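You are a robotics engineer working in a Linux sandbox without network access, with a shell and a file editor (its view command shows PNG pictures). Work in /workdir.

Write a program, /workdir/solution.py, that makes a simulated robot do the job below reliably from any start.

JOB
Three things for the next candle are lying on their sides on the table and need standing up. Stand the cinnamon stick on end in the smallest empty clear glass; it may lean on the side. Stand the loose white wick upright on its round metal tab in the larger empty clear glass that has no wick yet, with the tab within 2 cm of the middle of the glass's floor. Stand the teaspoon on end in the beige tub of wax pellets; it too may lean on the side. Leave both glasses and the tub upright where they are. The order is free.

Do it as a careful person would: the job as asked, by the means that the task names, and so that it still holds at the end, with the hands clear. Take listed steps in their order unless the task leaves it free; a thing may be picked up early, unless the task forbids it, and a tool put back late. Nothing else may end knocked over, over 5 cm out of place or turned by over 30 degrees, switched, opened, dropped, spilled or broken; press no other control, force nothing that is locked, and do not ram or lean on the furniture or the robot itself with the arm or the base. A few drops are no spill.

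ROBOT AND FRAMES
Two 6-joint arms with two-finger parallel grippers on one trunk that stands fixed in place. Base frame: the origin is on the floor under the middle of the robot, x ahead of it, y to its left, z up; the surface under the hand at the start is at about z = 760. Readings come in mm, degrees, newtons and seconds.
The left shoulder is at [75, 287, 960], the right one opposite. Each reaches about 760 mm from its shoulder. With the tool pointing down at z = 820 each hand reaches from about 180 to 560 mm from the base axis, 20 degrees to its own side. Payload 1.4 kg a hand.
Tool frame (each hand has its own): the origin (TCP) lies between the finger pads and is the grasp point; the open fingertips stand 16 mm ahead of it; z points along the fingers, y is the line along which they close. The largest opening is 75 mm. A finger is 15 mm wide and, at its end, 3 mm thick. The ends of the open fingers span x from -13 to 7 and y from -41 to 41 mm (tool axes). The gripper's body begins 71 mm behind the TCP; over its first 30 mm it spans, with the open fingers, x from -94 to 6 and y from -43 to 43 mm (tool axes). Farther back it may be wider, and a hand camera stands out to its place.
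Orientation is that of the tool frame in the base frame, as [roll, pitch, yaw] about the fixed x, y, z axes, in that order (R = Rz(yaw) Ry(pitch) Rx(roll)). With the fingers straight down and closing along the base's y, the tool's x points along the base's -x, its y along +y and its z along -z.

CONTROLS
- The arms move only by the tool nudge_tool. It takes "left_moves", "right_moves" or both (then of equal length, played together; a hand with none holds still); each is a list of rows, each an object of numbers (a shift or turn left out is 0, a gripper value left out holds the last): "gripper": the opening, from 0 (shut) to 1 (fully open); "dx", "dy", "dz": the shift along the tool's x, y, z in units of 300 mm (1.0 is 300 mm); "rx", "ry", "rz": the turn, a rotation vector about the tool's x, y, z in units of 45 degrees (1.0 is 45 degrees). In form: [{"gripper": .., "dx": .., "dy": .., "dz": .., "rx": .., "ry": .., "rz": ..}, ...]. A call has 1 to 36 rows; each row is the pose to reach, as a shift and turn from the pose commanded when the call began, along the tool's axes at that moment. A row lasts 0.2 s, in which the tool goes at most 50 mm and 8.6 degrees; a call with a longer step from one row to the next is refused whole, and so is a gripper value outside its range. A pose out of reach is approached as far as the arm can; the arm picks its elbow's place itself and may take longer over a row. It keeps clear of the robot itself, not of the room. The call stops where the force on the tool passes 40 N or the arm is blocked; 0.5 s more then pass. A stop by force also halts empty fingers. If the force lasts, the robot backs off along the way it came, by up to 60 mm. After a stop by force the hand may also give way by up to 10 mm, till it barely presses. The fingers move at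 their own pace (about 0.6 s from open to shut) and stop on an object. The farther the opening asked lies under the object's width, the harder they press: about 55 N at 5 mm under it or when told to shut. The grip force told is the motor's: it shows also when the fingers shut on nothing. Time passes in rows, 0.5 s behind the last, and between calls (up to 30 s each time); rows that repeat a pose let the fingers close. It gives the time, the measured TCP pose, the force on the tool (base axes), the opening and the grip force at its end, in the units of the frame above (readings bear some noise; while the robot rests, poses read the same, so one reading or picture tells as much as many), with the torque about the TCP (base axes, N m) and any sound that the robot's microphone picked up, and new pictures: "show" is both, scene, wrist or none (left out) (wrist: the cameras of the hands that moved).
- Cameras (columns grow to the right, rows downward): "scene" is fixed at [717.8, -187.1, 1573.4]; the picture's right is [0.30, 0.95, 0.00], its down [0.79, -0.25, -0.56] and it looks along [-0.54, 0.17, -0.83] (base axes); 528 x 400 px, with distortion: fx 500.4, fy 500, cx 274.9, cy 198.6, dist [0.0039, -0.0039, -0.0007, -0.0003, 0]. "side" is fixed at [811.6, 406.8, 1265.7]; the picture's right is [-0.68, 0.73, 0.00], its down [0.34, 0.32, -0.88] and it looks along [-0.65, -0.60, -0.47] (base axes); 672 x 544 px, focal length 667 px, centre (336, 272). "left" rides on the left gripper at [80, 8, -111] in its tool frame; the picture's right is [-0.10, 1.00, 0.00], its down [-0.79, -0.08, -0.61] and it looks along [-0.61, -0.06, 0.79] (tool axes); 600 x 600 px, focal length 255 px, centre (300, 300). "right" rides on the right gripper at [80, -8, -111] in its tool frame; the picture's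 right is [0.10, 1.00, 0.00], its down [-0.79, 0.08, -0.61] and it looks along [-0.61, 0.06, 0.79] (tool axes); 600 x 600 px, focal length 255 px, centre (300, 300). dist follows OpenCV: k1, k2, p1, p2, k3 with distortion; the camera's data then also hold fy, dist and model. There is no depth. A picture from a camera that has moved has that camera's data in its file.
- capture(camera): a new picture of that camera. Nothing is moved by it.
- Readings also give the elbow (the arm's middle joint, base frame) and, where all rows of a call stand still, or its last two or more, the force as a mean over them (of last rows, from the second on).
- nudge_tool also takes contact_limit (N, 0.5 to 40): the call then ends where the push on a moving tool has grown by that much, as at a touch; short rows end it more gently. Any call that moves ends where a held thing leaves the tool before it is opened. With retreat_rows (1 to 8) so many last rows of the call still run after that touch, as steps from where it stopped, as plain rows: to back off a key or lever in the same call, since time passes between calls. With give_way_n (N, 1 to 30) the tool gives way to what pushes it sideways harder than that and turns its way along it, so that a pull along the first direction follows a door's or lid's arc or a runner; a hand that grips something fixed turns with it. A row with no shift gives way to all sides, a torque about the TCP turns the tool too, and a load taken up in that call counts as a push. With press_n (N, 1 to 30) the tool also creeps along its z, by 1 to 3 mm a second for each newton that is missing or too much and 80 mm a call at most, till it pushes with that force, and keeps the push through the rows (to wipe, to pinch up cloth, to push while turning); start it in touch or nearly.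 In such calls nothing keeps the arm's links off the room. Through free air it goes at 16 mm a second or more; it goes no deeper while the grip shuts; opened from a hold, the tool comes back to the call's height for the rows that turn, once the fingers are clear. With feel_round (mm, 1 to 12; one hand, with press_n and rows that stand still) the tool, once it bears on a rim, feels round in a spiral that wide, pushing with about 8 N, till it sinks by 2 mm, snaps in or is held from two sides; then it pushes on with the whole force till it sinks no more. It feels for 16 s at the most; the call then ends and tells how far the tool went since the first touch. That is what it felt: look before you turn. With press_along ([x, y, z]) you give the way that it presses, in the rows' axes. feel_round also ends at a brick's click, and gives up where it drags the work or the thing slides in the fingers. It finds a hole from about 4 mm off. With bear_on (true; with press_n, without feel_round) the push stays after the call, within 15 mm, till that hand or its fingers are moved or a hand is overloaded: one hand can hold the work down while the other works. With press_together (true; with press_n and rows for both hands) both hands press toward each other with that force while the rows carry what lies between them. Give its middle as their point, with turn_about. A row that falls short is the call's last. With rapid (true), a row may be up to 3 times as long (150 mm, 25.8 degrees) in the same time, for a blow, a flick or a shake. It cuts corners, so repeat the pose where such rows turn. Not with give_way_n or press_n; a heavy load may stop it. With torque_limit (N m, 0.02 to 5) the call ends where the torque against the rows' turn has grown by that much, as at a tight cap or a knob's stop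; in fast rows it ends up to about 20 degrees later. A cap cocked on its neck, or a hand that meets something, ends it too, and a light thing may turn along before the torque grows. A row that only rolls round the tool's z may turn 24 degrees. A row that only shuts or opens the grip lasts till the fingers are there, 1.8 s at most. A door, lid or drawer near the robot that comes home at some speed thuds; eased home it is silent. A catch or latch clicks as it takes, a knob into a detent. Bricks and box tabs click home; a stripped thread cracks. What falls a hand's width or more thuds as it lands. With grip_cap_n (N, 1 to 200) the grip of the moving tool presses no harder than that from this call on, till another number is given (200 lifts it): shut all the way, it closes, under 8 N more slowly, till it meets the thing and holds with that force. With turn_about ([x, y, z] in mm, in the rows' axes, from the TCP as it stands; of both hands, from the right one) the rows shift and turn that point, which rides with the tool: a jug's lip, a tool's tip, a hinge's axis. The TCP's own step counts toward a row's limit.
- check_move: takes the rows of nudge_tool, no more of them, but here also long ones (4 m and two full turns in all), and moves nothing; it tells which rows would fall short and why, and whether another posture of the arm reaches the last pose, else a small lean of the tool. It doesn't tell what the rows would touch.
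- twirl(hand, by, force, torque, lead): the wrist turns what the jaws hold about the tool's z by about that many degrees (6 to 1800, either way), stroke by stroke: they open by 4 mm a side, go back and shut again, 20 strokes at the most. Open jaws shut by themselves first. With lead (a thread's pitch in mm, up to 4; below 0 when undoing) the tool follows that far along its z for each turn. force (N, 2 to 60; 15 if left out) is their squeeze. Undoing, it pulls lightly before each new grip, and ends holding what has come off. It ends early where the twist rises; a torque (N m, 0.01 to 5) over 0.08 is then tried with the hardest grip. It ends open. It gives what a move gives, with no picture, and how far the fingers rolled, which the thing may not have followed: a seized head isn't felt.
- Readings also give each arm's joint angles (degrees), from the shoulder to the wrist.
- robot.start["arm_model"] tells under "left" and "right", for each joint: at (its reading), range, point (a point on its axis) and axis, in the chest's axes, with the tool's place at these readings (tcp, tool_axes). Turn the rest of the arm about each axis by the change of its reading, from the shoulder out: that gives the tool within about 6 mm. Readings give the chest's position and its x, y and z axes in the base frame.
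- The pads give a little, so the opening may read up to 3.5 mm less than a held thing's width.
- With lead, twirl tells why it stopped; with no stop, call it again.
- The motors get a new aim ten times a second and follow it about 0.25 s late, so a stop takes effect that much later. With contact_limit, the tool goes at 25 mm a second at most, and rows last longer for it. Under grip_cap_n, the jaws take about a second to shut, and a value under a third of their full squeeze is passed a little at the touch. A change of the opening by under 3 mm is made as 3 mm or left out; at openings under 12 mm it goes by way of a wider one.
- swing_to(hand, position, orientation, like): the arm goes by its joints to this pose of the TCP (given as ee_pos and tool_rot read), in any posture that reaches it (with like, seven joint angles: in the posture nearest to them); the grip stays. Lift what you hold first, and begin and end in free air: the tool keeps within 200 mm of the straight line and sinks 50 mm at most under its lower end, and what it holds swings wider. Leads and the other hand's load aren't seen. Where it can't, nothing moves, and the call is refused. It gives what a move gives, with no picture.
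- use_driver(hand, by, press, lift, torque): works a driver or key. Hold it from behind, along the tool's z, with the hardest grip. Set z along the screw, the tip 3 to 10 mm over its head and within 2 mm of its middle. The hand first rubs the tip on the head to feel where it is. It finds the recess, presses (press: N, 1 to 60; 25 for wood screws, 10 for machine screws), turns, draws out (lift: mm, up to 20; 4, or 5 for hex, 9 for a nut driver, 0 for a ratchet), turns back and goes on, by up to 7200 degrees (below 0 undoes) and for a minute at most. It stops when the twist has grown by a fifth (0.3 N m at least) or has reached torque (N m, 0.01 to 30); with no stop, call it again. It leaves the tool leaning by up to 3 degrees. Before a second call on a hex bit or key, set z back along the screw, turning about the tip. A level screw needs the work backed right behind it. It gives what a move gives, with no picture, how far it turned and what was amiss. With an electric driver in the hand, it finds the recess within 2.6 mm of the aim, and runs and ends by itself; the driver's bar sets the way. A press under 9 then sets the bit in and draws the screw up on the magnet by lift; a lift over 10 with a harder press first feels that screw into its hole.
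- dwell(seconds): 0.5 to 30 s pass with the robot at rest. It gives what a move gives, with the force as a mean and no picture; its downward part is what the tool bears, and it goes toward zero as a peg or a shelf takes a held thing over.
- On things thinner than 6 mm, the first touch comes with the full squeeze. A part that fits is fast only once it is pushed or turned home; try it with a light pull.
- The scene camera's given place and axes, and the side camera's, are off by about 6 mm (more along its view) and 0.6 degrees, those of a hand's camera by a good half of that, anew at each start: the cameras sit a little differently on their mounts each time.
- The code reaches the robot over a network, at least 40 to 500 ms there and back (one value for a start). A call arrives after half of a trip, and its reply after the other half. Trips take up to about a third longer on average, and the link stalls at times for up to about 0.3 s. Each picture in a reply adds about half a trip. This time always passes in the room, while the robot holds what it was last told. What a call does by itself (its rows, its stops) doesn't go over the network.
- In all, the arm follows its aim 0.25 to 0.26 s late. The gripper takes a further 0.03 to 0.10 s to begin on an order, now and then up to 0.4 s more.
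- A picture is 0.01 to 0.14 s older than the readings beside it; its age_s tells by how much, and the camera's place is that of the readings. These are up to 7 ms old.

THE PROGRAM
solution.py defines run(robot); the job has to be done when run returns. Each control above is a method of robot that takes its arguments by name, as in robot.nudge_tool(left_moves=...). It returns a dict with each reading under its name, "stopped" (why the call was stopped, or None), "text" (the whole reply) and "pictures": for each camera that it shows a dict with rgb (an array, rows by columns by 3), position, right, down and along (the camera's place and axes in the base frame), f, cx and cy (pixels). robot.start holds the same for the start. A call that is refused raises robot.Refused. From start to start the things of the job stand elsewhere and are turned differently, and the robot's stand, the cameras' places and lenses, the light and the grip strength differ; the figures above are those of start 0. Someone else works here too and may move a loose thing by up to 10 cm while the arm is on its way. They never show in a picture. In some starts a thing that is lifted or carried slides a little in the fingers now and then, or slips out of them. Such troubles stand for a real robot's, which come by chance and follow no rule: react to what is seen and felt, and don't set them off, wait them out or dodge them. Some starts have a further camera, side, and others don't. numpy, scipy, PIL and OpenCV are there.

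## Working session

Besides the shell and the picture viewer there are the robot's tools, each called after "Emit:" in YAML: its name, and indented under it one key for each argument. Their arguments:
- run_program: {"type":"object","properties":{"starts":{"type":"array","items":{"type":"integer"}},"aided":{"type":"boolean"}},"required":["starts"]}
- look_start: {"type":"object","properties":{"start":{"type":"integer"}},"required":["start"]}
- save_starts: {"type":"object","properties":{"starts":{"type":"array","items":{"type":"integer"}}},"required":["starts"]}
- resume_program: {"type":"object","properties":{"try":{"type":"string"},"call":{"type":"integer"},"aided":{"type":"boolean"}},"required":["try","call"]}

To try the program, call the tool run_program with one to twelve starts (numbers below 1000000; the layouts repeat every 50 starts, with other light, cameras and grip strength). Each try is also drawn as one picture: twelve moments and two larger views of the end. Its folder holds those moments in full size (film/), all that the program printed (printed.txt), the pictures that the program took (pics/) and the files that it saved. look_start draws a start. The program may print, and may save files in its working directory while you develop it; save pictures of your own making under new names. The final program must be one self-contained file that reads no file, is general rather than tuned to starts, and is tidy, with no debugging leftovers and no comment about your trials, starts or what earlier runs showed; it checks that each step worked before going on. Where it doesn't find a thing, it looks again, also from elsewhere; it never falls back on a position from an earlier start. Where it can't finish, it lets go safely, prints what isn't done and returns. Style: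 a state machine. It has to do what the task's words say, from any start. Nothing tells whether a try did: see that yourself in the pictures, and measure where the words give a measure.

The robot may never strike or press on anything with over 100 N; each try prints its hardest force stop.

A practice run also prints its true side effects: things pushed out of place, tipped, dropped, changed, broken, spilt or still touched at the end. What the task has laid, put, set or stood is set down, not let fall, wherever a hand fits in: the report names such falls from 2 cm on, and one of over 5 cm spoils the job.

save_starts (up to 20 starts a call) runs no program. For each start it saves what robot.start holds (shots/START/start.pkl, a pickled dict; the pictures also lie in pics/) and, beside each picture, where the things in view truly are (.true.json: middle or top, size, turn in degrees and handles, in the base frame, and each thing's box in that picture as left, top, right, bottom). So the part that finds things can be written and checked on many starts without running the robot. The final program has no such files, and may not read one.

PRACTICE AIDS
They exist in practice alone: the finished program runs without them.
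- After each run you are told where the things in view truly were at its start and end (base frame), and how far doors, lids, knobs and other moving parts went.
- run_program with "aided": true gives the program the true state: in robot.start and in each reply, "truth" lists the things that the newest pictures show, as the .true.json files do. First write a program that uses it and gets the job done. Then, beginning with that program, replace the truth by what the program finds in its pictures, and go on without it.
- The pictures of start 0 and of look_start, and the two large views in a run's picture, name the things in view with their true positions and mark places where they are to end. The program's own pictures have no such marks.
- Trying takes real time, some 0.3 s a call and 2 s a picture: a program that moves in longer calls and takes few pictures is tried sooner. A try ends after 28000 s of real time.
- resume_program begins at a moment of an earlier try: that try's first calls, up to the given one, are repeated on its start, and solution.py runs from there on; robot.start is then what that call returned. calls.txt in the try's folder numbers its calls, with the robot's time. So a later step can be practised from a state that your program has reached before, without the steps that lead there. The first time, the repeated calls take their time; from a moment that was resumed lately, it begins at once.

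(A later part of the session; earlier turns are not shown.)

```bash
cd /workdir && cat src/45_things.py src/50_motion.py src/55_clutter.py
```

```text
# ---------------------------------------------------------------- finding things

MOVED_AT_MOST = 130.0
GLIMPSE = 0.25


def score_of(found):
    return found[0]


def search(score, poses, spread, move=displaced):
    """The highest score and its pose, from refining the best few of some rough poses by steps of about this spread."""
    def refine(pose):
        generator, reach = np.random.default_rng(0), np.array(spread, float)
        for _ in range(8):
            steps = generator.normal(size=(90, 6)) * reach
            steps[0] = 0
            best = steps[np.argsort(-score(move(pose, steps)))[:6]]
            pose, reach = move(pose, best[:3].mean(axis=0)), np.maximum(best.std(axis=0), 0.65 * reach)
        return float(score(pose[None])[0]), pose

    poses = np.array(poses)
    scores = np.concatenate([score(part) for part in np.array_split(poses, 1 + len(poses) // 1000)])
    return max(map(refine, poses[np.argsort(-scores)[:8]]), key=score_of)


def doubt(poses, known):
    """What is held against poses that are not where the thing was last seen, or that are turned round or over."""
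    if known is None:
        return 0.0
    moved = np.linalg.norm(poses[:, :2, 3] - known[:2, 3], axis=1) > 15
    turned = (poses[:, :3, :3] * known[:3, :3]).sum(axis=1).min(axis=1) < 0
    return 0.15 * moved + 0.2 * turned


class Look:
    """How a thing shows in pictures: by pairs of probes, where a cue is higher on the thing than beside it.

    A probe is a point (x, y, z) of the thing's frame and a step aside from there, across both its x axis
    and the line of sight, which leads to the outline of a round part.
    """

    def __init__(self, cue, contrast, pairs):
        self.cue, self.contrast, self.pairs = cue, contrast, np.array(pairs, float)

    def votes(self, poses, view):
        """For each pose and pair, how well the picture agrees, from -1 to 1; NaN where it cannot tell."""
        probes = self.pairs.reshape(-1, 4)
        aside = np.cross(view.pose[:3, 3] - poses[:, :3, 3], poses[:, :3, 0])
        distance = np.linalg.norm(aside, axis=1, keepdims=True)
        aside *= np.copysign(1, (aside * poses[:, :3, 1]).sum(axis=1, keepdims=True))
        slope = probes[:, 3] / np.sqrt(np.maximum(distance**2 - probes[:, 3]**2, 1))
        values = view.sample(view.cue(self.cue), transform(poses, probes[:, :3]) + slope[..., None] * aside[:, None])
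        return np.tanh((values[:, ::2] - values[:, 1::2]) / self.contrast)

    def likeness(self, poses, views):
        """For each pose, how well the pictures show the thing there, from -1 to 1."""
        total, weight = 0.0, 0.1
        for view in views:
            votes, nearness = self.votes(poses, view), view.nearness(poses[:, :3, 3])
            total += nearness * np.nan_to_num(votes).mean(axis=1)
            weight += nearness * np.sqrt(np.isfinite(votes).mean(axis=1))
        return total / weight

    def up_to(self, x):
        """The look of the part on the near side of x."""
        return Look(self.cue, self.contrast, self.pairs[self.pairs[:, 0, 0] <= x])


class Thing:
    """Something on the table. Its x axis runs toward the end that it is to stand on."""

    def __init__(self, name, look, convincing, rest):
        self.name, self.look, self.convincing, self.rest = name, look, convincing, rest
        self.pose, self.seen = None, False

    def resting(self, x, y, yaw):
        """Its pose as it lies or stands on the table."""
        return make_pose(turn(2, yaw), np.stack([x, y, np.full_like(x, TABLE_Z)], axis=-1)) @ self.rest

    def sweep(self, views, area, z, yaws):
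        """Rough resting poses within an area, from the pictures' mean as laid on the level z."""
        cue, weight, points = 0.0, 0.1, area.points(z)
        for view in views:
            flat = view.sample(view.cue(self.look.cue), points)
            nearness = (view.nearness(points) * np.isfinite(flat)).astype(np.float32)
            flat = np.nan_to_num(flat) * nearness
            cue += flat - nearness * blurred(flat, 15) / (blurred(nearness, 15) + 1e-4)
            weight += nearness
        padded = np.pad(blurred(cue / weight / self.look.contrast, 0.8), 90)
        phases = [[np.ascontiguousarray(padded[i::2, j::2]) for j in (0, 1)] for i in (0, 1)]
        rows, columns = area.x[::2, ::2].shape
        best, best_yaw = np.full((rows, columns), -np.inf), np.zeros((rows, columns))
        for yaw in yaws:
            score = np.zeros((rows, columns), np.float32)
            pairs = transform(self.resting(90.0, 90.0, yaw), self.look.pairs[..., :3] + self.look.pairs[..., 3:] * [0, 1, 0])
            for pair in pairs[np.abs(pairs[:, 0, 2] - z) < 7, :, :2].round().astype(int):
                on, beside = (phases[i % 2][j % 2][i // 2:i // 2 + rows, j // 2:j // 2 + columns] for i, j in pair)
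                score += np.clip(on - beside, -1, 1)
            best_yaw[score > best] = yaw
            best = np.maximum(best, score)
        poses = []
        for _ in range(5):
            i, j = np.unravel_index(best.argmax(), best.shape)
            cv2.circle(best, (int(j), int(i)), 12, -np.inf, -1)
            poses.append(self.resting(*area.place((2 * i, 2 * j)), best_yaw[i, j]))
        return poses

    def accept(self, likeness, pose):
        """Takes over a pose that was found, if the pictures show the thing there well enough."""
        self.seen = likeness > self.convincing
        if self.seen:
            self.pose = pose
        return self.seen

    def track(self, views):
        """Finds it anew where it rested or was moved to; False if the pictures do not show it."""
        surroundings = Grid(*((middle - MOVED_AT_MOST, middle + MOVED_AT_MOST) for middle in self.pose[:2, 3]))
        return self.accept(*self.find(views, surroundings, self.pose))


class Vessel(Thing):
    """A round, open container, told by its rim, its foot and its two sides."""

    def __init__(self, name, contrast, rim_radius, foot_radius, height, floor, filling=0):
        self.radius, self.top, self.floor, self.filling = rim_radius, TABLE_Z + height, TABLE_Z + floor, filling
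        pairs = []
        for y, z, _ in heading(np.arange(0, 360, 12.0)):
            for level, radius, step in (height, rim_radius - 1.2, 3.7), (height, rim_radius - 1.2, -4.3), (2, foot_radius - 2, 5):
                pairs.append([(-level, r * y, r * z, 0) for r in (radius, radius + step)])
        for level, radius in zip(np.linspace(6, height - 10, 12), np.linspace(foot_radius, rim_radius, 12)):
            pairs += [[(-level, 0, 0, sign * r) for r in (radius - 2, radius + 3)] for sign in (-1, 1)]
        super().__init__(name, Look(paleness, contrast, pairs), 0.2, make_pose(turn(1, 90), [0, 0, 0]))

    def find(self, views, area, known=None):
        """Its likeness and its likeliest pose within an area."""
        poses = self.sweep(views, area, self.top, [0]) + ([] if known is None else [known])
        return search(lambda poses: self.look.likeness(poses, views) - doubt(poses, known), poses, [2, 2, 0, 0, 0, 0])

    def cylinders(self):
        return [(*self.pose[:2, 3], self.radius, self.top)]

    def gaps(self, points):
        """The distance from each point to it; its mouth counts as a shallow funnel."""
        return cylinder_gaps(points, self.pose[:2, 3], self.radius, self.top, hollow=0.4)


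class Rod(Thing):
    """A long thing that is to be stood on end in a vessel."""

    def __init__(self, name, look, outline, rests, length, radii, width, pinch, vessel, leans=True, reversible=False,
                 flat=False, lookalike=None):
        super().__init__(name, look, 0.45, rests[0])
        self.rests = rests
        self.outline = Look(CHANGE, 0.07, outline)
        self.length, self.width, self.vessel = length, width, vessel
        self.leans, self.reversible, self.flat, self.lookalike = leans, reversible, flat, lookalike
        self.pinch = pinch - length / 2
        self.spine = np.linspace(-0.5, 0.5, 9)[:, None] * [length - 6, 0, 0]
        self.radii = np.interp(np.arange(9), np.linspace(0, 8, len(radii)), radii)
        self.stands, self.tries = False, 0

    def lies(self):
        return abs(self.pose[2, 0]) < 0.3

    def is_upside_down(self):
        return self.rest[2, 2] < 0

    def foot(self):
        return transform(self.pose, [self.length / 2, 0, 0])

    def is_inside(self):
        return self.vessel.pose is not None and self.vessel.gaps(self.foot()) == 0

    def is_in_place(self):
        """Whether its pose is as the job asks: on end in its vessel and, unless it may lean, upright in the middle."""
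        if not self.is_inside():
            return False
        foot, tilt = self.foot(), angle_between(self.pose[:3, 0], -UP)
        if self.leans:
            return tilt < 45 and foot[2] < self.vessel.top - 30
        return tilt < 8 and np.linalg.norm(foot[:2] - self.vessel.pose[:2, 3]) < 16 and foot[2] < self.vessel.floor + 10

    def equivalents(self):
        """The poses that differ from its own only by a symmetry, and so offer other grips."""
        if not self.lies():
            return [self.pose @ make_pose(turn(0, roll), [0, 0, 0]) for roll in np.arange(0.0, 360, 20)]
        return [self.pose, turned_round(self.pose)][:1 + self.reversible]

    def upright(self, bearing):
        """Its pose as it stands in the middle of its vessel, turned toward a bearing."""
        middle = np.append(self.vessel.pose[:2, 3], self.vessel.floor + self.length / 2)
        return make_pose(turn(2, bearing) @ turn(1, 90) @ turn(0, 180), middle)

    def likeness(self, poses, views, up_to=np.inf):
        """How well the pictures show it at each pose: by its outline in those that tell a change, else by its look."""
        kinds = [(look, [view for view in views if (CHANGE in view.cues) == (look is self.outline)])
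                 for look in (self.look, self.outline)]
        return sum(len(shown) * look.up_to(up_to).likeness(poses, shown) for look, shown in kinds if shown) / len(views)

    def find(self, views, area, known=None):
        """Its likeness and its likeliest lying pose within an area, other than along the thing that looks like it."""
        def score(poses):
            likeness, other = self.look.likeness(poses, views) - doubt(poses, known), self.lookalike
            if other and other.seen:
                likeness -= 0.4 * (other.gaps(poses[:, :3, 3]) < 6) * (np.abs(poses[:, :3, 0] @ other.pose[:3, 0]) > 0.95)
            return likeness

        poses = self.sweep(views, area, TABLE_Z + self.rest[2, 3] + 1, np.arange(0, 360, 3.0))
        poses = [pose @ np.linalg.inv(self.rest) @ rest for pose in poses for rest in self.rests]
        poses += [turned_round(pose) for pose in poses] + ([] if known is None else [known])
        return search(score, poses, [2, 2, 0, 0, 0, 1.5])

    def accept(self, likeness, pose):
        if super().accept(likeness, pose) and self.lies():
            self.rest = max(self.rests, key=lambda rest: rest[2, 2] * pose[2, 2])
        return self.seen

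    def find_in_hand(self, views, tool, hold):
        """Its likeness and pose between the fingers, where it may have slid and turned since it was as hold says."""
        def score(poses):
            moved = transform(poses, self.spine[::8]) - transform(tool @ hold, self.spine[::8])
            return self.likeness(poses, views) - 0.004 * np.linalg.norm(moved, axis=(1, 2))

        along = 0 if self.leans else 5
        slide = partial(displaced_within, tool @ make_pose(hold[:3, :3], PINCH_POINT))
        steps = np.random.default_rng(0).normal(size=(4000, 6)) * [along, 0, 4, 0, 10, 0] * np.linspace(0, 1.5, 4000)[:, None]
        return search(score, slide(tool @ hold, steps), [along / 3, 0, 1, 0, 1, 0], slide)

    def find_in(self, vessel, views):
        """Its likeness and pose with its foot in a vessel; in doubt it is upright in the middle."""
        def score(poses):
            ends = transform(poses, self.spine[::8])[..., :2] - vessel.pose[:2, 3]
            return likeness(poses) - 0.003 / len(views) * np.linalg.norm(ends, axis=(1, 2))

        likeness = partial(self.likeness, views=views, up_to=self.length / 2 - vessel.filling)
        generator, count = np.random.default_rng(0), 24000
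        feet = heading(generator.uniform(0, 360, count)) * (vessel.radius - self.radii[-1]) * generator.uniform(size=(count, 1))
        feet[:, 2] = generator.uniform(0, vessel.filling, count)
        at_rim = heading(generator.uniform(0, 360, count)) * (vessel.radius - self.radii[2]) + (vessel.top - vessel.floor) * UP
        axes = at_rim - feet
        axes[:, :2] *= generator.choice([0.05, 0.3, 0.6, 1, 1, 1], (count, 1))
        axes = unit(axes)
        across = unit(np.cross(axes, heading(generator.uniform(0, 360, count))))
        middles = np.append(vessel.pose[:2, 3], vessel.floor) + feet + axes * self.length / 2
        poses = make_pose(np.stack([-axes, across, np.cross(across, axes)], axis=-1), middles)
        pose = search(score, poses, [1.5, 1.5, 0.5, 1, 1, 2])[1]
        return likeness(pose[None])[0], pose

    def look_for_in(self, vessels, views):
        """Looks for it in these vessels and notes whether it stands as it should."""
        self.accept(*max((self.find_in(vessel, views) for vessel in vessels), key=score_of, default=(0, None)))
        self.stands = self.seen and self.is_in_place()

    def track(self, views):
        if self.lies():
            return super().track(views)
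        likeness, self.pose = search(partial(self.likeness, views=views), [self.pose], [1] * 6)
        return likeness > GLIMPSE

    def balls(self, pose):
        return np.column_stack([transform(pose, self.spine), self.radii])

    def cylinders(self):
        return [(x, y, radius, z + 8) for x, y, z, radius in self.balls(self.pose)]

    def gaps(self, points):
        """The distance from each point to it; in its vessel, to anywhere that it may lean."""
        balls = self.balls(self.pose)
        gaps = (np.linalg.norm(points[..., None, :] - balls[:, :3], axis=-1) - balls[:, 3]).min(axis=-1)
        if self.is_inside():
            top = self.vessel.floor + self.length + self.vessel.filling / 3
            return np.minimum(gaps, cylinder_gaps(points, self.vessel.pose[:2, 3], self.vessel.radius + 8, top))
        return gaps


def make_wick(lookalike=None):
    """A white string with a round metal tab at its foot; it has to stand freely in the larger glass."""
    pairs = [((x, 0, 0, 0), (x, 0, 0, side)) for x in np.linspace(-58, 50, 16) for side in (-3.5, 3.5)]
    pairs += [((-58.5 + step, 0, 0, 0), (-61.5 - step, 0, 0, 0)) for step in (0, 0.5, 1.5, 3, 6)]
    pairs += [((58 - step, 0, 0, 0), (66 + step, 0, 0, 0)) for step in (0, 2, 5)]
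    pairs += [((60, 0, 0, side), (60, 0, 0, 2 * side + np.sign(side))) for side in (-5.5, -4, 4, 5.5)]
    return Rod("wick", Look(paleness, 0.06, pairs), pairs, [make_pose(turn(1, -3.3), [0, 0, 5.0])], length=120,
               radii=(2, 2, 2, 7), width=3, pinch=12, vessel=Vessel("larger glass", 0.03, 39, 36.5, 82, 7), leans=False,
               lookalike=lookalike)


def make_stick():
    """Two light rolls of bark with a dark groove between them."""
    outline, groove = [], []
    for sign in (-1, 1):
        for x in np.linspace(-38, 38, 9):
            outline.append(((x, 5 * sign, 0, 2 * sign), (x, 5 * sign, 0, 6.5 * sign)))
            groove.append(((x, 5 * sign, 3, 0), (x, 0, 3, 0)))
        outline += [((40 * sign, y, 1, 0), (46 * sign, y, 1, 0)) for y in (-6, -4, 4, 6)]
    return Rod("cinnamon stick", Look(brightness, 0.25, outline + groove), outline, [make_pose(np.eye(3), [0, 0, 5.0])],
               length=84, radii=(10, 10), width=19, pinch=10, vessel=Vessel("small glass", 0.03, 27, 22.5, 62, 7),
               reversible=True)


def make_spoon():
    """A steel handle, arched toward an oval bowl that is to stand in the pellets."""
    pairs = [((x, 0, z, 0), (x, 0, z, side)) for side in (-7.5, 7.5)
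             for x, z in zip(np.linspace(-65, 15, 10), (-5, -4, -3, -2, 0, 2, 3, 4, 5, 4))]
    pairs += [((-68 + step, 0, -5, 0), (-72 - step, 0, -5, 0)) for step in (0, 1, 3)]
    rim = [((47 + 20 * x, 11.5 * y, 2, 0), (47 + 27 * x, 18 * y, 2, 0)) for x, y, _ in heading(np.linspace(-150, 150, 15))]
    bowl = [((x, 0, -2, 0), (x, 0, -2, side)) for x in (32, 42, 52, 62) for side in (-17, 17)]
    rests = [make_pose(np.eye(3), [0, 0, 7.0]), make_pose(turn(1, 4) @ turn(0, 180), [0, 0, 8.0])]
    return Rod("teaspoon", Look(paleness, 0.12, pairs + rim), pairs + bowl + rim[6:9], rests, length=140,
               radii=(6, 6, 6, 15, 10), width=8, pinch=41, vessel=Vessel("tub", 0.06, 57, 50, 88, 4, filling=58), flat=True)

# ---------------------------------------------------------------- moving

FULL_OPENING = 75.0


class Rig:
    """The robot's controls in terms of true poses."""

    def __init__(self, robot):
        self.robot = robot
        self.arms = [Arm(name, robot.start) for name in ("left", "right")]
        self.map = None

    def other(self, arm):
        return self.arms[arm is self.arms[0]]

    def send(self, arm, rows, **options):
        reply = self.robot.nudge_tool(**{arm.name + "_moves": rows}, **options)
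        for each in self.arms:
            each.take_readings(reply)
        if reply["stopped"]:
            raise (Slip if "left the tool" in reply["stopped"] else Mishap)(f"the {arm.name} arm {reply['stopped']}")

    def follow(self, arm, readings):
        """Moves through poses given as readings."""
        for first in range(0, len(readings), 34):
            steps = np.linalg.inv(arm.reading) @ np.array(readings[first:first + 34])
            values = np.hstack([steps[:, :3, 3] / 300, to_rotvec(steps[:, :3, :3]) / 45])
            rows = [dict(zip(("dx", "dy", "dz", "rx", "ry", "rz"), row)) for row in values.tolist()]
            self.send(arm, rows + rows[-1:])

    def swing(self, arm, joints, pace=1.0):
        """Goes to these joint readings with all joints turning evenly."""
        samples = arm.forward(np.linspace(arm.joints, joints, 9))
        steps = step_between(samples[:-1], samples[1:])
        rows = 8 * max(np.linalg.norm(steps[:, :3], axis=1).max() / 36, np.linalg.norm(steps[:, 3:], axis=1).max() / 6)
        self.follow(arm, arm.forward(np.linspace(arm.joints, joints, int(rows / pace) + 3)[1:]))

    def line(self, arm, pose, stride=10.0):
        """Goes straight to a true pose, by about stride mm a row."""
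        step = step_between(arm.reading, arm.forward(arm.solve(pose)[0]))
        count = int(max(np.linalg.norm(step[:3]) / stride, np.linalg.norm(step[3:]) / 4)) + 1
        self.follow(arm, displaced(arm.reading, np.linspace(0 * step, step, count + 1)[1:]))

    def settle(self, arm, pose, tolerance=1.0):
        """Takes out what the soft joints leave between the tool and a true pose."""
        for _ in range(5):
            miss = step_between(arm.true_pose(), pose)
            if np.linalg.norm(miss[:3]) < tolerance and np.linalg.norm(miss[3:]) < 0.5 * tolerance:
                return
            self.follow(arm, [displaced(arm.reading, 0.7 * miss / max(1, np.abs(miss[:3]).max() / 30, np.abs(miss[3:]).max() / 5))])

    def touch_down(self, arm, pose, overshoot, early=4.0):
        """Sinks in small steps till something bears the tool, as is expected near a pose; gives the height over that pose."""
        heights = [arm.true_pose()[2, 3] - pose[2, 3]]
        while heights[-1] > -overshoot:
            step = 0.3 * step_between(arm.true_pose(), pose)
            step[2] = -2.5
            self.follow(arm, [displaced(arm.reading, step)] * 2)
            heights.append(arm.true_pose()[2, 3] - pose[2, 3])
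            lag = 2.5 * (len(heights) - 1) - (heights[0] - heights[-1])
            stalled = heights[0] - heights[-1] > 1.5 and max(heights[-4:]) - heights[-1] < 0.9
            if lag > 32 or stalled and heights[-1] < early:
                self.follow(arm, [shifted(arm.reading, 0.3 * lag * UP)])
                break
        return heights[-1]

    def grip(self, arm, opening, force=25, rows=2):
        self.send(arm, [{"gripper": opening / FULL_OPENING}] * rows, grip_cap_n=force)

    def look(self, arm):
        view = View(self.robot.capture(camera=arm.name)["pictures"][arm.name], arm)
        if self.map is not None:
            self.map.locate(view)
        return view


def tool_pose(position, bearing=0.0, lean=0.0, roll=0.0):
    """A pose with the fingers down, leaning ahead toward the bearing and rolled about their length."""
    return make_pose(turn(2, bearing) @ turn(1, -lean) @ turn(0, roll) @ np.diag([-1.0, 1, -1]), position)

# ---------------------------------------------------------------- what else stands on the table

def cast_on_table(eye, points):
    return eye + (points - eye) * (eye[2] - TABLE_Z) / (eye[2] - points[..., 2:])


class Clutter:
    """Whatever hides the table's grain from the cameras, other than the known things."""

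    AREA = Grid((170.0, 950.0), (-400.0, 480.0), 2.0)
    SPACE = Grid((170.0, 780.0), (-370.0, 430.0), 5.0)
    LEVELS = np.arange(TABLE_Z, TABLE_Z + 220, 5.0)

    def __init__(self, views, cylinders):
        sights = self.table_in_sight(views)
        shown, clear = np.isfinite(sights).sum(axis=0), (sights > 0.75).sum(axis=0)
        bare = ndimage.binary_opening(clear > 0.3 * shown, iterations=4)
        table = cv2.fillConvexPoly(np.zeros(bare.shape, np.uint8), cv2.convexHull(cv2.findNonZero(bare.astype(np.uint8))), 1)
        ring = heading(np.arange(0, 360, 20.0))
        for view, sight in zip(views, sights):
            sight[table == 0] = np.nan
            for x, y, radius, top in cylinders:
                corners = np.vstack([[x, y, z] + (radius + 8) * ring for z in (TABLE_Z, top)])
                cells = self.AREA.index(cast_on_table(view.pose[:3, 3], corners))[:, ::-1]
                cv2.fillConvexPoly(sight, cv2.convexHull(cells.astype(np.int32)), np.nan)
        solid = np.zeros((len(self.LEVELS),) + self.SPACE.x.shape, bool)
        for level in range(3, 25):
            votes = []
            for view, sight in zip(views, sights):
                cells = self.AREA.index(cast_on_table(view.pose[:3, 3], self.SPACE.points(self.LEVELS[level])))
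                votes.append(cv2.remap(sight, cells[..., ::-1].astype(np.float32), None, cv2.INTER_NEAREST, borderValue=np.nan))
            solid[level] = (np.array(votes) < 0.6).sum(axis=0) > 1 + 6 * (np.array(votes) > 0.8).sum(axis=0)
        for x, y, radius, _ in cylinders:
            solid &= np.hypot(self.SPACE.x - x, self.SPACE.y - y) > radius + 8
        parts = ndimage.label(solid)[0]
        standing = [part for part, count in enumerate(np.bincount(parts[3].ravel())) if part and count > 25]
        self.solid = solid = np.isin(parts, standing)
        self.field = ndimage.distance_transform_edt(~solid, sampling=5.0) - 2.5 if standing else np.full(solid.shape, 200.0)
        self.bare = ndimage.binary_closing(bare, iterations=12) & (table > 0)

    def table_in_sight(self, views):
        """For each view and spot on the table, how well the view's detail agrees there with the other views'."""
        points, details, shown = self.AREA.points(TABLE_Z), [], []
        for view in views:
            flat = view.sample(view.cue(brightness), points)
            mask, flat = np.isfinite(flat).astype(np.float32), np.nan_to_num(flat)
            fine, coarse = (blurred(flat, sigma) / (blurred(mask, sigma) + 1e-4) for sigma in (0.6, 2.5))
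            detail = mask * (fine - coarse)
            details.append(detail / (np.sqrt(blurred(detail**2, 2.5)) + 0.004) * view.nearness(points).astype(np.float32))
            shown.append((mask > 0) & (coarse < GLARE))
        agreement = [blurred(own * rest, 3) / np.sqrt(blurred(own**2, 3) * blurred(rest**2, 3) + 1e-6)
                     for own, rest in zip(details, sum(details) - np.array(details))]
        return np.where(np.array(shown) & (np.sum(shown, axis=0) > 1), agreement, np.nan).astype(np.float32)

    def gaps(self, points):
        index = np.concatenate([(points[..., 2:] - TABLE_Z) / 5.0, self.SPACE.index(points)], axis=-1)
        return ndimage.map_coordinates(self.field, np.moveaxis(index, -1, 0), order=1, mode="nearest")

    def is_bare(self, points):
        return ndimage.map_coordinates(self.bare, np.moveaxis(self.AREA.index(points), -1, 0), order=0)
```

```bash
cd /workdir && cat src/60_room.py src/70_plan.py
```

```text
# ---------------------------------------------------------------- keeping clear

STAND_FRONT, STAND_TOP, WALL_Y, TRUNK_X = 175.0, 897.0, -390.0, 90.0
JOINT_MARGIN = 4.0
PARKED = np.array([0.0, 0, 0, 70, 0, 0])


def hand_balls(opening, side):
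    """Balls (x, y, z, radius) in the tool frame that outline the fingers, the gripper and its camera."""
    balls = [(x, sign * y, z, 0) for x, y, z in finger_corners(opening) for sign in (-1, 1)]
    balls += [(x, y, z, 0) for x in (-94, -60, -25, 0) for y in (-47, 0, 47) for z in (-85, -105)]
    balls += [(-44, 0, -130, 32), (-44, 0, -166, 50), (20, 0, -118, 10), (50, 0, -118, 10), (89, 8 * side, -122, 21)]
    return np.array(balls, float)


def arm_balls(arm, joints, opening, load=()):
    """The middles and radii of balls that cover an arm and its load, and which of them may touch the table."""
    balls = np.vstack([hand_balls(opening, arm.side), *load])
    places = arm.chain(joints + arm.errors[:6])[0]
    forearm = np.linspace([0, 1], [1, 0], 6) @ places[..., 2:4, :]
    middles = np.concatenate([transform(arm.true_pose(joints), balls[:, :3]), forearm], axis=-2)
    return middles, np.append(balls[:, 3], [50, 38, 38, 38, 38, 50]), np.append(balls[:, 2] > -45, [False] * 6)


class Room:
    """All that an arm has to keep clear of. A load is a set of balls in the tool frame."""

    def __init__(self, rig, things):
        self.rig, self.things, self.clutter = rig, things, None

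    def gaps(self, points, *skip):
        """The distance from each point to the nearest thing on the table, other than those to skip."""
        solids = [thing for thing in self.things if thing.pose is not None and thing not in skip]
        solids += [self.clutter] if self.clutter else []
        return np.min([solid.gaps(points) for solid in solids] + [np.full(points.shape[:-1], 500.0)], axis=0)

    @staticmethod
    def gaps_to(arm, points, joints):
        """The distance from each point to an arm in a posture."""
        middles, radii, _ = arm_balls(arm, joints, arm.width)
        thick = radii > 0
        thin = cKDTree(middles[~thick]).query(points)[0] - 10
        return np.minimum(thin, (np.linalg.norm(points[..., None, :] - middles[thick], axis=-1) - radii[thick]).min(axis=-1))

    def clearance(self, arm, joints, opening, load=(), skip=None, at_table=False, others=None):
        """How far the arm keeps from the things, the table, the robot's stand and the other arm, as it is or in other postures."""
        middles, radii, may_touch = arm_balls(arm, joints, opening, load)
        x, y, z = np.moveaxis(middles, -1, 0)
        gaps = [self.gaps(middles, skip), np.where(may_touch & at_table, np.inf, z - TABLE_Z), y - WALL_Y,
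                np.hypot(np.maximum(x - STAND_FRONT, 0), np.maximum(z - STAND_TOP, 0))]
        other = self.rig.other(arm)
        gaps += [self.gaps_to(other, middles, posture) - 15 for posture in ([other.joints] if others is None else others)]
        return np.minimum((np.min(gaps, axis=0) - radii).min(axis=-1), x[..., :-6].min(axis=-1) - TRUNK_X)

    def route(self, arm, start, goal, **bulk):
        """Postures through which the arm gets from the start to the goal with room to spare, or None."""
        def free(a, b, wanted):
            share = np.linspace(0, 1, 3 + int(np.abs(b - a).max() / 3))
            gaps = self.clearance(arm, a + share[:, None] * (b - a), **bulk)
            near_ends = np.minimum(gaps[0] + 2 * wanted * share, gaps[-1] + 2 * wanted * (1 - share)) - 3
            return np.all(gaps > np.minimum(near_ends, wanted))

        if free(start, goal, 22):
            return [goal]
        spread = np.linspace(0.1, 1, 300)[:, None] * [40, 50, 50, 60, 50, 60]
        vias = (start + goal) / 2 + spread * np.random.default_rng(0).normal(size=spread.shape)
        vias = np.vstack([np.clip(vias, JOINT_LOW + 2 * JOINT_MARGIN, JOINT_HIGH - 2 * JOINT_MARGIN), PARKED])
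        vias = vias[self.clearance(arm, vias, **bulk) > 35]
        detours = np.linalg.norm(vias - start, axis=1) + np.linalg.norm(vias - goal, axis=1) + arm.forward(vias)[:, 2, 3] / 3
        for wanted in (22, 12):
            for via in vias[np.argsort(detours)]:
                if free(start, via, wanted) and free(via, goal, wanted):
                    return [via, goal]
        return None

# ---------------------------------------------------------------- planning

LIFT = 110.0
SPARE_OPENING = 20.0
BACK_OFF = 45.0
LEAST_CLEARANCE = 6.0
BEARINGS = np.arange(0.0, 360, 10)


@dataclass
class Plan:
    """How a hand is to take a rod, and where it is to lay it if it cannot stand it up from that grip."""

    arm: Arm
    rod: Rod
    grip: np.ndarray
    lay_at: np.ndarray = None
    hold: np.ndarray = None
    bearing: float = 0.0
    aims: int = 0
    doubted: bool = False

    def opening(self):
        return self.rod.width + SPARE_OPENING

    def way_in(self, pose):
        """The tool's poses on the way to taking the rod at a pose: far, near and at the grasp."""
        tool = pose @ self.grip
        if np.any(np.abs(pose[..., 2, 0]) > 0.3):
            grasp = shifted(tool, 6 * tool[..., :3, 2])
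            return shifted(backed_off(grasp), 60 * UP), backed_off(grasp), grasp
        tips = transform(tool, [(x, y * self.opening(), 16) for x in (-5, 4) for y in (-0.5, 0.5)])
        grasp = shifted(tool, (TABLE_Z + 1 - tips[..., 2:].min(axis=-2)) * UP)
        return shifted(grasp, LIFT * UP), shifted(grasp, 45 * UP), grasp

    def hold_after(self, pose):
        """The rod's pose in the tool frame once it has been taken at a pose."""
        return np.linalg.inv(self.way_in(pose)[2]) @ pose

    def way_out(self, hold, bearing):
        """The tool's poses for standing the rod up: waiting beside the vessel, over it, at the release and backed off."""
        release = self.rod.upright(bearing) @ np.linalg.inv(hold)
        hover = shifted(release, (self.rod.vessel.top - self.rod.vessel.floor + 28) * UP)
        return backed_off(hover), hover, release, backed_off(release)


def grip_on(rod, along, lean, roll=0.0, backward=0):
    """The tool's pose in a rod's frame: it pinches from above at x = along, with the fingers leaning toward the foot."""
    rotation = turn(0, roll + 180.0 * rod.is_upside_down()) @ turn(2, 180.0 * backward) @ np.diag([1.0, -1, -1]) @ turn(1, lean)
    return make_pose(rotation, np.multiply.outer(along, [1, 0, 0]) - rotation @ PINCH_POINT)


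def backed_off(tool):
    return shifted(tool, -BACK_OFF * tool[..., :3, 2])


class Planner:
    """Chooses arms, grips and viewpoints. Merits are positive where a choice is possible at all."""

    def __init__(self, room):
        self.room, self.arms = room, room.rig.arms
        self.dice, self.variety = np.random.default_rng(0), 0.0

    def whim(self, count=None):
        """Chance that is mixed into the choices after a mishap, so that what failed is not simply repeated."""
        return self.variety * self.dice.normal(size=count)

    def merit(self, arm, poses, opening, **options):
        """How comfortably the arm reaches all of a series of tool poses, for each such series."""
        joints, margin = arm.solve(np.stack(poses, axis=-3))
        merit = np.minimum(margin.min(axis=-1) - JOINT_MARGIN, 12.0)
        reached = merit > 0
        if reached.any():
            parts = np.array_split(joints[reached], 1 + reached.sum() // 100)
            gaps = np.vstack([self.room.clearance(arm, part, opening, others=[PARKED], **options) for part in parts])
            gap = gaps.min(axis=-1) - LEAST_CLEARANCE
            merit[reached] = np.minimum(merit[reached], 0.8 * gap) + 0.1 * np.clip(gap, 0, 25)
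        return merit

    def grasp_merit(self, plan, poses):
        return self.merit(plan.arm, plan.way_in(poses), plan.opening(), skip=plan.rod, at_table=True)

    def release(self, plan, hold, near):
        """The best bearing at which to stand the rod up when it is held so, and its merit; near is a posture."""
        poses = plan.way_out(hold, BEARINGS)
        merit = self.merit(plan.arm, poses, plan.opening() + 5, skip=plan.rod)
        effort = np.abs(plan.arm.inverse(poses[0])[0] - near).sum(axis=1) / 40
        side_on = np.abs(poses[0][:, :2, 1] @ unit(plan.rod.vessel.pose[:2, 3] - self.room.rig.other(plan.arm).base[:2]))
        best = np.argmax(np.where(merit > 0, merit - effort + 6 * side_on + self.whim(len(merit)), -1e3))
        return BEARINGS[best], merit[best]

    def standing_grips(self, rod):
        """Plans that take the rod near its top, each with a liking for its lean."""
        for arm, lean in product(self.arms, (10, 15, 20, 25, 30)):
            yield Plan(arm, rod, grip_on(rod, rod.pinch, lean)), -abs(lean - 20) / 4

    def direct(self, rod):
        """The best plan that stands the rod up in one go, or None."""
        options, poses = [], np.array(rod.equivalents())
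        for plan, liking in self.standing_grips(rod):
            merits = self.grasp_merit(plan, poses)
            if merits.max() > 0:
                pose = poses[merits.argmax()]
                lifted = plan.arm.solve(shifted(plan.way_in(pose)[2], LIFT * UP))[0]
                plan.bearing, merit = self.release(plan, plan.hold_after(pose), lifted)
                if merit > 0:
                    options.append((min(merit, merits.max()) + 0.2 * merits.max() + liking + self.whim(), plan, pose, lifted))
        for _, plan, pose, lifted in sorted(options, key=lambda option: -option[0])[:4]:
            hold = plan.hold_after(pose)
            waiting = plan.arm.solve(plan.way_out(hold, plan.bearing)[0])[0]
            if self.room.route(plan.arm, lifted, waiting, opening=rod.width, load=rod.balls(hold), skip=rod, others=[PARKED]):
                rod.pose = pose
                return plan
        return None

    def free_places(self, rod):
        """Lying poses for the rod on bare table, clear of the other things, and how far off each is; nearest first."""
        x, y, yaw = np.meshgrid(np.arange(230.0, 520, 25), np.arange(-280.0, 340, 25), np.arange(0.0, 360, 15))
        places = rod.resting(x.ravel(), y.ravel(), yaw.ravel())
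        around = transform(places, [[x, y, 0] for x in np.linspace(-0.5, 0.5, 5) * (rod.length + 50) for y in (-35, 35)])
        places = places[self.room.clutter.is_bare(around).all(axis=1)]
        places = places[(self.room.gaps(transform(places, rod.spine), rod) - rod.radii).min(axis=1) > 25]
        steps = step_between(rod.pose, places)
        effort = np.linalg.norm(steps[:, :3], axis=1) / 25 + np.linalg.norm(steps[:, 3:], axis=1) / 30
        nearest = np.argsort(effort)[:1500]
        return places[nearest], effort[nearest]

    def handy_places(self, rod):
        """Free places from which the rod can be stood up in one go, and what each is worth."""
        places, effort = self.free_places(rod)
        worth = np.full(len(places), -np.inf)
        for plan, liking in self.standing_grips(rod):
            release_merit = self.release(plan, plan.hold_after(rod.resting(0.0, 0.0, 0.0)), PARKED)[1]
            if release_merit > 0 and liking > -2:
                merit = self.grasp_merit(plan, places)
                worth = np.maximum(worth, np.where(merit > 5, np.minimum(merit, release_merit + 5) + liking - effort, -np.inf))
        best = np.argsort(-worth)[:min(400, np.isfinite(worth).sum())]
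        return places[best], worth[best]

    def indirect(self, rod):
        """A plan that only lays the rod where it can be stood up in one go, or None."""
        places, worth = self.handy_places(rod)
        along, lean, roll, backward = (values.ravel() for values in np.meshgrid(
            (-0.35, -0.25, -0.15, -0.05, 0.05), np.arange(-30.0, 30, 6), (0.0,) if rod.flat else (-18.0, 0, 18), (0, 1)))
        grips = grip_on(rod, along * rod.length, lean, roll, backward)
        liking = -15 * np.abs(along + 0.15) - np.abs(lean) / 10 - np.abs(roll) / 3
        best = -np.inf, None
        for arm in self.arms:
            merits = self.grasp_merit(Plan(arm, rod, grips), rod.pose)
            possible = np.flatnonzero(merits > 0)
            for k in possible[np.argsort(-(merits + liking)[possible])][::1 + len(possible) // 12]:
                plan = Plan(arm, rod, grips[k])
                merit = np.minimum(merits[k], self.grasp_merit(plan, places))
                total = np.where(merit > 0, merit + worth + liking[k], -np.inf)
                if total.max(initial=-np.inf) > best[0]:
                    plan.lay_at = places[total.argmax()]
                    best = total.max(), plan
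        return best[1]

    def place_to_put_back(self, plan):
        """A free place at which the hand can lay the rod as it now holds it, or None."""
        plan.grip = np.linalg.inv(plan.hold)
        places, effort = self.free_places(plan.rod)
        merit = self.grasp_merit(plan, places)
        return places[np.argmax(np.where(merit > 0, merit - effort, -np.inf))] if np.any(merit > 0) else None

    def viewpoint(self, arm, rod, across, others=None):
        """A route to where the arm's camera sees into a rod's vessel, best at right angles to a direction; or None."""
        target = np.append(rod.vessel.pose[:2, 3], rod.vessel.top + 10)
        azimuth, elevation, distance, offset = (values.ravel() for values in np.meshgrid(
            np.arange(0.0, 360, 12), (30.0, 42, 56), (210.0, 260, 330, 420), (-35.0, -22, 22, 35)))
        sight = (turn(2, azimuth) @ turn(1, elevation))[:, :, 0]
        eyes = target - distance[:, None] * sight
        poses = tool_pose(eyes, azimuth + offset, 72 - elevation)
        joints, margin = arm.solve(shifted(poses, -poses[:, :3, :3] @ arm.mount[:3, 3]))
        worth = -distance / 70 - elevation / 30 - np.abs(joints - arm.joints).max(axis=1) / 150
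        worth += 4 * np.abs(np.cross(unit(across * [1, 1, 0]), heading(azimuth))[:, 2])
        other, rays = self.room.rig.other(arm), np.linspace(target - 70 * sight, eyes, 12, axis=1)
        others = others or [other.joints]
        hidden = np.min([self.room.gaps(rays, rod, rod.vessel)] + [self.room.gaps_to(other, rays, each) for each in others], axis=(0, 2))
        worth += np.minimum(hidden, 30) / 8 + self.whim(len(worth)) / 2
        usable = np.flatnonzero(margin > JOINT_MARGIN)
        usable = usable[self.room.clearance(arm, joints[usable], arm.width, others=others) > 40]
        for index in usable[np.argsort(-worth[usable])][:6]:
            route = self.room.route(arm, arm.joints, joints[index], opening=arm.width)
            if route:
                return route
        return None
```

```bash
cd /workdir && cat src/80_job.py; cat dev/lib.py dev/lg.sh dev/ed.py
```

```text
# ---------------------------------------------------------------- the job

# Where the left hand looks from: position, bearing, lean and roll. The right hand mirrors them.
SURVEY = (((270, 270, 995), 0, -2, 0), ((330, 90, 985), -20, 8, 10), ((290, 60, 982), -100, 14, -10),
          ((470, 40, 990), -50, 28, 0), ((540, 200, 995), -100, 9, 15), ((430, 220, 985), 70, 11, -10),
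          ((380, 170, 985), 10, 38, 0), ((440, 150, 980), -10, 11, -18))
CLEAR_Z = 965.0
MOST_SURVEYS, MOST_TRIES, MOST_AIMS, MOST_MISHAPS = 8, 12, 5, 10


class Job:
    """The state machine. Each state does one step, checks it and returns the next state."""

    def __init__(self, robot):
        self.rig = Rig(robot)
        spoon = make_spoon()
        self.rods = [make_stick(), make_wick(lookalike=spoon), spoon]
        self.vessels = [rod.vessel for rod in self.rods]
        self.room = Room(self.rig, self.rods + self.vessels)
        self.planner = Planner(self.room)
        self.plan = self.before = None
        self.first_views = {}
        self.surveys = self.vain_surveys = self.mishaps = 0

    def run(self):
        state = self.survey
        while state is not None and (self.mishaps < MOST_MISHAPS + 3 or self.holding()):
            try:
                state = state()
            except (Mishap, self.rig.robot.Refused) as mishap:
                print(f"Trouble: {mishap}")
                self.mishaps += 1
                self.planner.variety = min(self.mishaps - 1, 2)
                if isinstance(mishap, Slip) and self.holding():
                    self.lose_hold()
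                state = self.let_go if self.holding() and self.plan.doubted else self.recover
        for rod in self.rods:
            print(f"{'Done' if rod.stands else 'NOT DONE'}: standing the {rod.name} in the {rod.vessel.name}.")

    # Steps that several states share.

    def holding(self):
        return self.plan is not None and self.plan.hold is not None

    def travel(self, arm, joints):
        bulk = {"opening": arm.width}
        if self.holding() and arm is self.plan.arm:
            bulk.update(load=self.plan.rod.balls(self.plan.hold), skip=self.plan.rod)
        if np.abs(joints - arm.joints).max() > 3:
            route = self.room.route(arm, arm.joints, joints, **bulk)
            if route is None:
                raise Mishap(f"the {arm.name} arm has no clear way")
            for posture in route:
                self.rig.swing(arm, posture)

    def lose_hold(self):
        """Notes that the rod is out of the hand; till it is seen again, the hands keep clear of where it may stand."""
        rod = self.plan.rod
        self.plan.hold, rod.pose, rod.seen = None, rod.upright(0.0), False

    def load_height(self):
        """How high the lowest part of the held rod is over the table."""
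        return transform(self.plan.arm.true_pose() @ self.plan.hold, self.plan.rod.spine)[:, 2].min() - TABLE_Z

    def scan(self, swerve):
        """Pictures of the whole table from both hands, under the places that they were taken from."""
        views = {}
        for arm in self.rig.arms:
            self.rig.grip(arm, 0, force=10)
            self.travel(arm, PARKED)
        for arm in self.rig.arms:
            for (x, y, z), bearing, lean, roll in SURVEY:
                place = (x, arm.side * y, z), arm.side * (bearing + swerve), lean, arm.side * roll
                joints, margin = arm.inverse(tool_pose(*place))
                if margin > JOINT_MARGIN and self.room.clearance(arm, joints, arm.width) > 25:
                    self.travel(arm, joints)
                    views[place] = self.rig.look(arm)
            self.travel(arm, PARKED)
        return views

    def view_into(self, arm, rod, across, others=None):
        """Takes the arm's camera to where it sees into a rod's vessel; gives the picture, or None if there is no such place."""
        route = self.planner.viewpoint(arm, rod, across, others)
        for posture in route or ():
            self.rig.swing(arm, posture)
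        return self.rig.look(arm) if route else None

    def watch(self):
        """A picture from the hand that watches the vessel, with what has changed since it took its place."""
        return self.rig.look(self.before.arm).compare_with(self.before)

    def aim_holds(self):
        """Sees where the vessel stands and how the rod now sits in the fingers; False if either has changed much."""
        plan, rod = self.plan, self.plan.rod
        aim = plan.way_out(plan.hold, plan.bearing)[2]
        views, tool = [self.watch()], plan.arm.true_pose()
        rod.vessel.track(views)
        likeness, rod.pose = rod.find_in_hand(views, tool, plan.hold)
        if likeness < GLIMPSE:
            raise Mishap(f"the {rod.name} is not seen in the hand")
        plan.hold = np.linalg.inv(tool) @ rod.pose
        return not differs(aim, plan.way_out(plan.hold, plan.bearing)[2], 12, 7)

    # The states.

    def survey(self):
        """Looks over the whole table, each time from other places, and finds the things."""
        if self.surveys >= MOST_SURVEYS or self.mishaps >= MOST_MISHAPS:
            return self.finish
        pictures = self.scan(swerve=(0, 20, 0, -20)[self.vain_surveys % 4])
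        views = list(pictures.values())
        self.surveys += 1
        self.vain_surveys += 1
        self.rig.map = self.rig.map or TableMap(views, self.rig.arms)
        for vessel in self.vessels:
            vessel.accept(*vessel.find(views, WORK_AREA))
        compared = [view.compare_with(self.first_views[place]) for place, view in pictures.items() if place in self.first_views]
        for rod in reversed(self.rods):
            if rod.tries and compared and not (rod.stands and rod.leans):
                rod.look_for_in([other.vessel for other in self.rods if other.vessel.seen and (other is rod or not other.stands)],
                                compared)
                if rod.seen:
                    continue
            if not rod.stands:
                rod.accept(*rod.find(views, WORK_AREA))
        self.room.clutter = Clutter(views, [part for thing in self.room.things if thing.seen for part in thing.cylinders()])
        for place, view in pictures.items():
            view.cues.clear()
            if not any(rod.tries for rod in self.rods):
                self.first_views[place] = view
        return self.choose if self.surveys > 2 or all(vessel.seen for vessel in self.vessels) else self.survey

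    def choose(self):
        """Plans for the next rod that is not in place."""
        waiting = [rod for rod in self.rods if not rod.stands and rod.tries < MOST_TRIES]
        for rod in sorted(waiting, key=lambda each: each.tries // 4):
            if rod.seen and rod.vessel.seen:
                plan = self.planner.direct(rod) or self.planner.indirect(rod)
                if plan:
                    self.plan = plan
                    return self.approach
        return self.survey if waiting else self.finish

    def approach(self):
        """Brings the hand over the rod, looking on the way whether the rod is still where it was."""
        plan, rod, arm = self.plan, self.plan.rod, self.plan.arm
        planned = rod.pose
        rod.tries += 1
        self.vain_surveys = 0
        self.travel(self.rig.other(arm), PARKED)
        self.rig.grip(arm, plan.opening())
        self.travel(arm, arm.solve(plan.way_in(rod.pose)[0])[0])
        for stage in (0, 1):
            self.rig.line(arm, plan.way_in(rod.pose)[stage])
            if not rod.track([self.rig.look(arm)]):
                raise Mishap(f"the {rod.name} is not where it was")
            if differs(planned, rod.pose, 8, 8):
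                self.rig.line(arm, plan.way_in(planned)[0])
                return self.choose
        return self.level if rod.flat and rod.lies() and not rod.is_upside_down() else self.grasp

    def level(self):
        """Presses lightly on a flat handle with the shut fingertips: if it lay askew, it would tip out of the pinch."""
        plan, arm = self.plan, self.plan.arm
        grasp = plan.way_in(plan.rod.pose)[2]
        over = shifted(grasp, 22 * UP)
        self.rig.grip(arm, 0, force=10)
        self.rig.line(arm, over)
        self.rig.settle(arm, over)
        self.rig.touch_down(arm, grasp, overshoot=0, early=15)
        self.rig.line(arm, shifted(over, 5 * UP))
        self.rig.grip(arm, plan.opening())
        return self.grasp

    def grasp(self):
        """Pinches the rod, lifts it and makes sure that it came along."""
        plan, rod, arm = self.plan, self.plan.rod, self.plan.arm
        grasp = plan.way_in(rod.pose)[2]
        ready = shifted(grasp, 8 * rod.lies() * UP)
        self.rig.line(arm, ready)
        self.rig.settle(arm, ready)
        if rod.lies() and self.rig.touch_down(arm, grasp, overshoot=4) > 5:
            raise Mishap("the fingers did not get down to the table")
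        self.rig.grip(arm, 0, rows=5)
        plan.hold = plan.hold_after(rod.pose)
        lifted = shifted(grasp, (LIFT if plan.lay_at is None else 45) * UP)
        self.rig.line(arm, lifted)
        self.rig.settle(arm, lifted, tolerance=6)
        tool = arm.true_pose()
        rod.pose = tool @ plan.hold
        if arm.width < rod.width / 3 and rod.find_in_hand([self.rig.look(arm)], tool, plan.hold)[0] < rod.convincing:
            raise Mishap(f"the {rod.name} did not come along")
        return self.carry if plan.lay_at is None else self.lay

    def lay(self):
        """Lays the held rod down at its planned place and looks that it is there."""
        plan, rod, arm = self.plan, self.plan.rod, self.plan.arm
        far, near, down = plan.way_in(plan.lay_at)
        self.travel(self.rig.other(arm), PARKED)
        self.travel(arm, arm.solve(near)[0])
        self.rig.line(arm, shifted(down, 10 * UP))
        self.rig.settle(arm, shifted(down, 10 * UP), tolerance=2)
        self.rig.touch_down(arm, down, overshoot=0, early=8)
        plan.hold, rod.pose = None, plan.lay_at
        self.rig.grip(arm, plan.opening(), rows=4)
        self.rig.line(arm, far)
        return self.choose if rod.track([self.rig.look(arm)]) and not plan.doubted else self.survey

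    def carry(self):
        """Turns the rod upright on the way to its vessel, and brings the other hand's camera to watch from the side."""
        plan, rod, arm = self.plan, self.plan.rod, self.plan.arm
        plan.aims += 1
        plan.bearing, merit = self.planner.release(plan, plan.hold, arm.joints)
        if merit <= 0 or plan.aims > MOST_AIMS:
            return self.put_back
        poses = plan.way_out(plan.hold, plan.bearing)
        postures = list(arm.solve(np.array(poses))[0])
        self.travel(self.rig.other(arm), PARKED)
        self.travel(arm, postures[0])
        rod.pose = arm.true_pose() @ plan.hold
        self.before = self.view_into(self.rig.other(arm), rod, poses[0][:3, 2], postures)
        if self.before is None:
            raise Mishap(f"the {rod.vessel.name} cannot be watched")
        return self.align

    def align(self):
        """Brings the rod's foot right over the vessel's middle."""
        plan, arm = self.plan, self.plan.arm
        hover = plan.way_out(plan.hold, plan.bearing)[1]
        self.rig.line(arm, hover)
        self.rig.settle(arm, hover, tolerance=2)
        if not self.aim_holds():
            return self.carry
        self.rig.settle(arm, plan.way_out(plan.hold, plan.bearing)[1])
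        return self.lower

    def lower(self):
        """Lowers the rod into the vessel, looks once more, and sets its foot on the floor."""
        plan, rod, arm, vessel = self.plan, self.plan.rod, self.plan.arm, self.plan.rod.vessel
        _, hover, release, _ = plan.way_out(plan.hold, plan.bearing)
        for height in (vessel.top - vessel.floor - 5, vessel.filling + 14):
            self.rig.line(arm, shifted(release, height * UP), stride=6)
            self.rig.settle(arm, shifted(release, height * UP), tolerance=2)
        if not self.aim_holds():
            self.rig.line(arm, hover)
            return self.carry
        release = plan.way_out(plan.hold, plan.bearing)[2]
        self.rig.settle(arm, shifted(release, height * UP))
        self.rig.line(arm, shifted(release, 6 * UP), stride=4)
        if self.rig.touch_down(arm, release, overshoot=2) > 12 + vessel.filling / 2:
            raise Mishap(f"the {rod.name} did not get down in the {vessel.name}")
        return self.release

    def release(self):
        """Lets go, waits for the rod to come to rest and draws the hand away."""
        plan, rod, arm = self.plan, self.plan.rod, self.plan.arm
        waiting = plan.way_out(plan.hold, plan.bearing)[0]
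        rod.pose, plan.hold = arm.true_pose() @ plan.hold, None
        self.rig.grip(arm, plan.opening() + 5, rows=8)
        self.rig.line(arm, backed_off(arm.true_pose()), stride=6)
        self.rig.line(arm, waiting)
        return self.inspect

    def inspect(self):
        """Looks whether the rod stands as it should, and from a second side if it has to be upright."""
        rod, views = self.plan.rod, [self.watch()]
        for arm in () if rod.leans else (self.plan.arm, self.before.arm):
            view = self.view_into(arm, rod, rod.vessel.pose[:3, 3] - self.before.pose[:3, 3])
            if view:
                views.append(view)
                break
        rod.look_for_in([rod.vessel], views)
        return self.choose if rod.stands else self.survey

    def put_back(self):
        """Finds a place to lay a rod that cannot be stood up as it is held."""
        self.plan.lay_at = self.planner.place_to_put_back(self.plan)
        if self.plan.lay_at is None:
            raise Mishap(f"there is no place to lay the {self.plan.rod.name}")
        return self.lay

    def let_go(self):
        """As the last resort, sets the held rod down on whatever is below it."""
        plan, arm = self.plan, self.plan.arm
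        tool = arm.true_pose()
        try:
            self.rig.touch_down(arm, shifted(tool, -self.load_height() * UP), overshoot=0, early=np.inf)
        finally:
            self.lose_hold()
            self.rig.grip(arm, plan.opening(), rows=8)
        self.rig.line(arm, tool)
        return self.survey

    def recover(self):
        """After a mishap: lifts the working hand clear, lays down what it may still hold, and looks anew."""
        if self.plan is None:
            return self.survey
        plan, tool = self.plan, self.plan.arm.true_pose()
        plan.doubted = True
        rise = LIFT - self.load_height() if self.holding() else min(LIFT, CLEAR_Z - tool[2, 3])
        if rise > 5:
            self.rig.line(plan.arm, shifted(tool, rise * UP))
        if not self.holding():
            return self.survey
        plan.rod.pose = plan.arm.true_pose() @ plan.hold
        return self.put_back

    def finish(self):
        """Takes both hands clear."""
        for arm in self.rig.arms:
            self.travel(arm, PARKED)
        return None


def run(robot):
    Job(robot).run()
import glob,pickle,time,sys
for _f in sorted(glob.glob('/workdir/src/[1-9]*.py')): exec(compile(open(_f).read(),_f,'exec'))
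np.set_printoptions(precision=2,suppress=True,linewidth=170)
#!/bin/bash
# short log of runs
for d in /workdir/runs/$1; do echo "== $d"; grep -v "pic[0-9]" $d/log.txt | cut -c1-${2:-130}; done
def sub(path,old,new):
    path='/workdir/'+path;s=open(path).read();assert s.count(old)==1,(path,old,s.count(old));open(path,'w').write(s.replace(old,new))
def between(path,a,b,new):
    """replace from the start of a up to (not including) b; b=None: to the end"""
    path='/workdir/'+path;s=open(path).read();assert s.count(a)==1,(a,s.count(a));i=s.index(a);j=len(s) if b is None else s.index(b,i+1);open(path,'w').write(s[:i]+new+s[j:])
```

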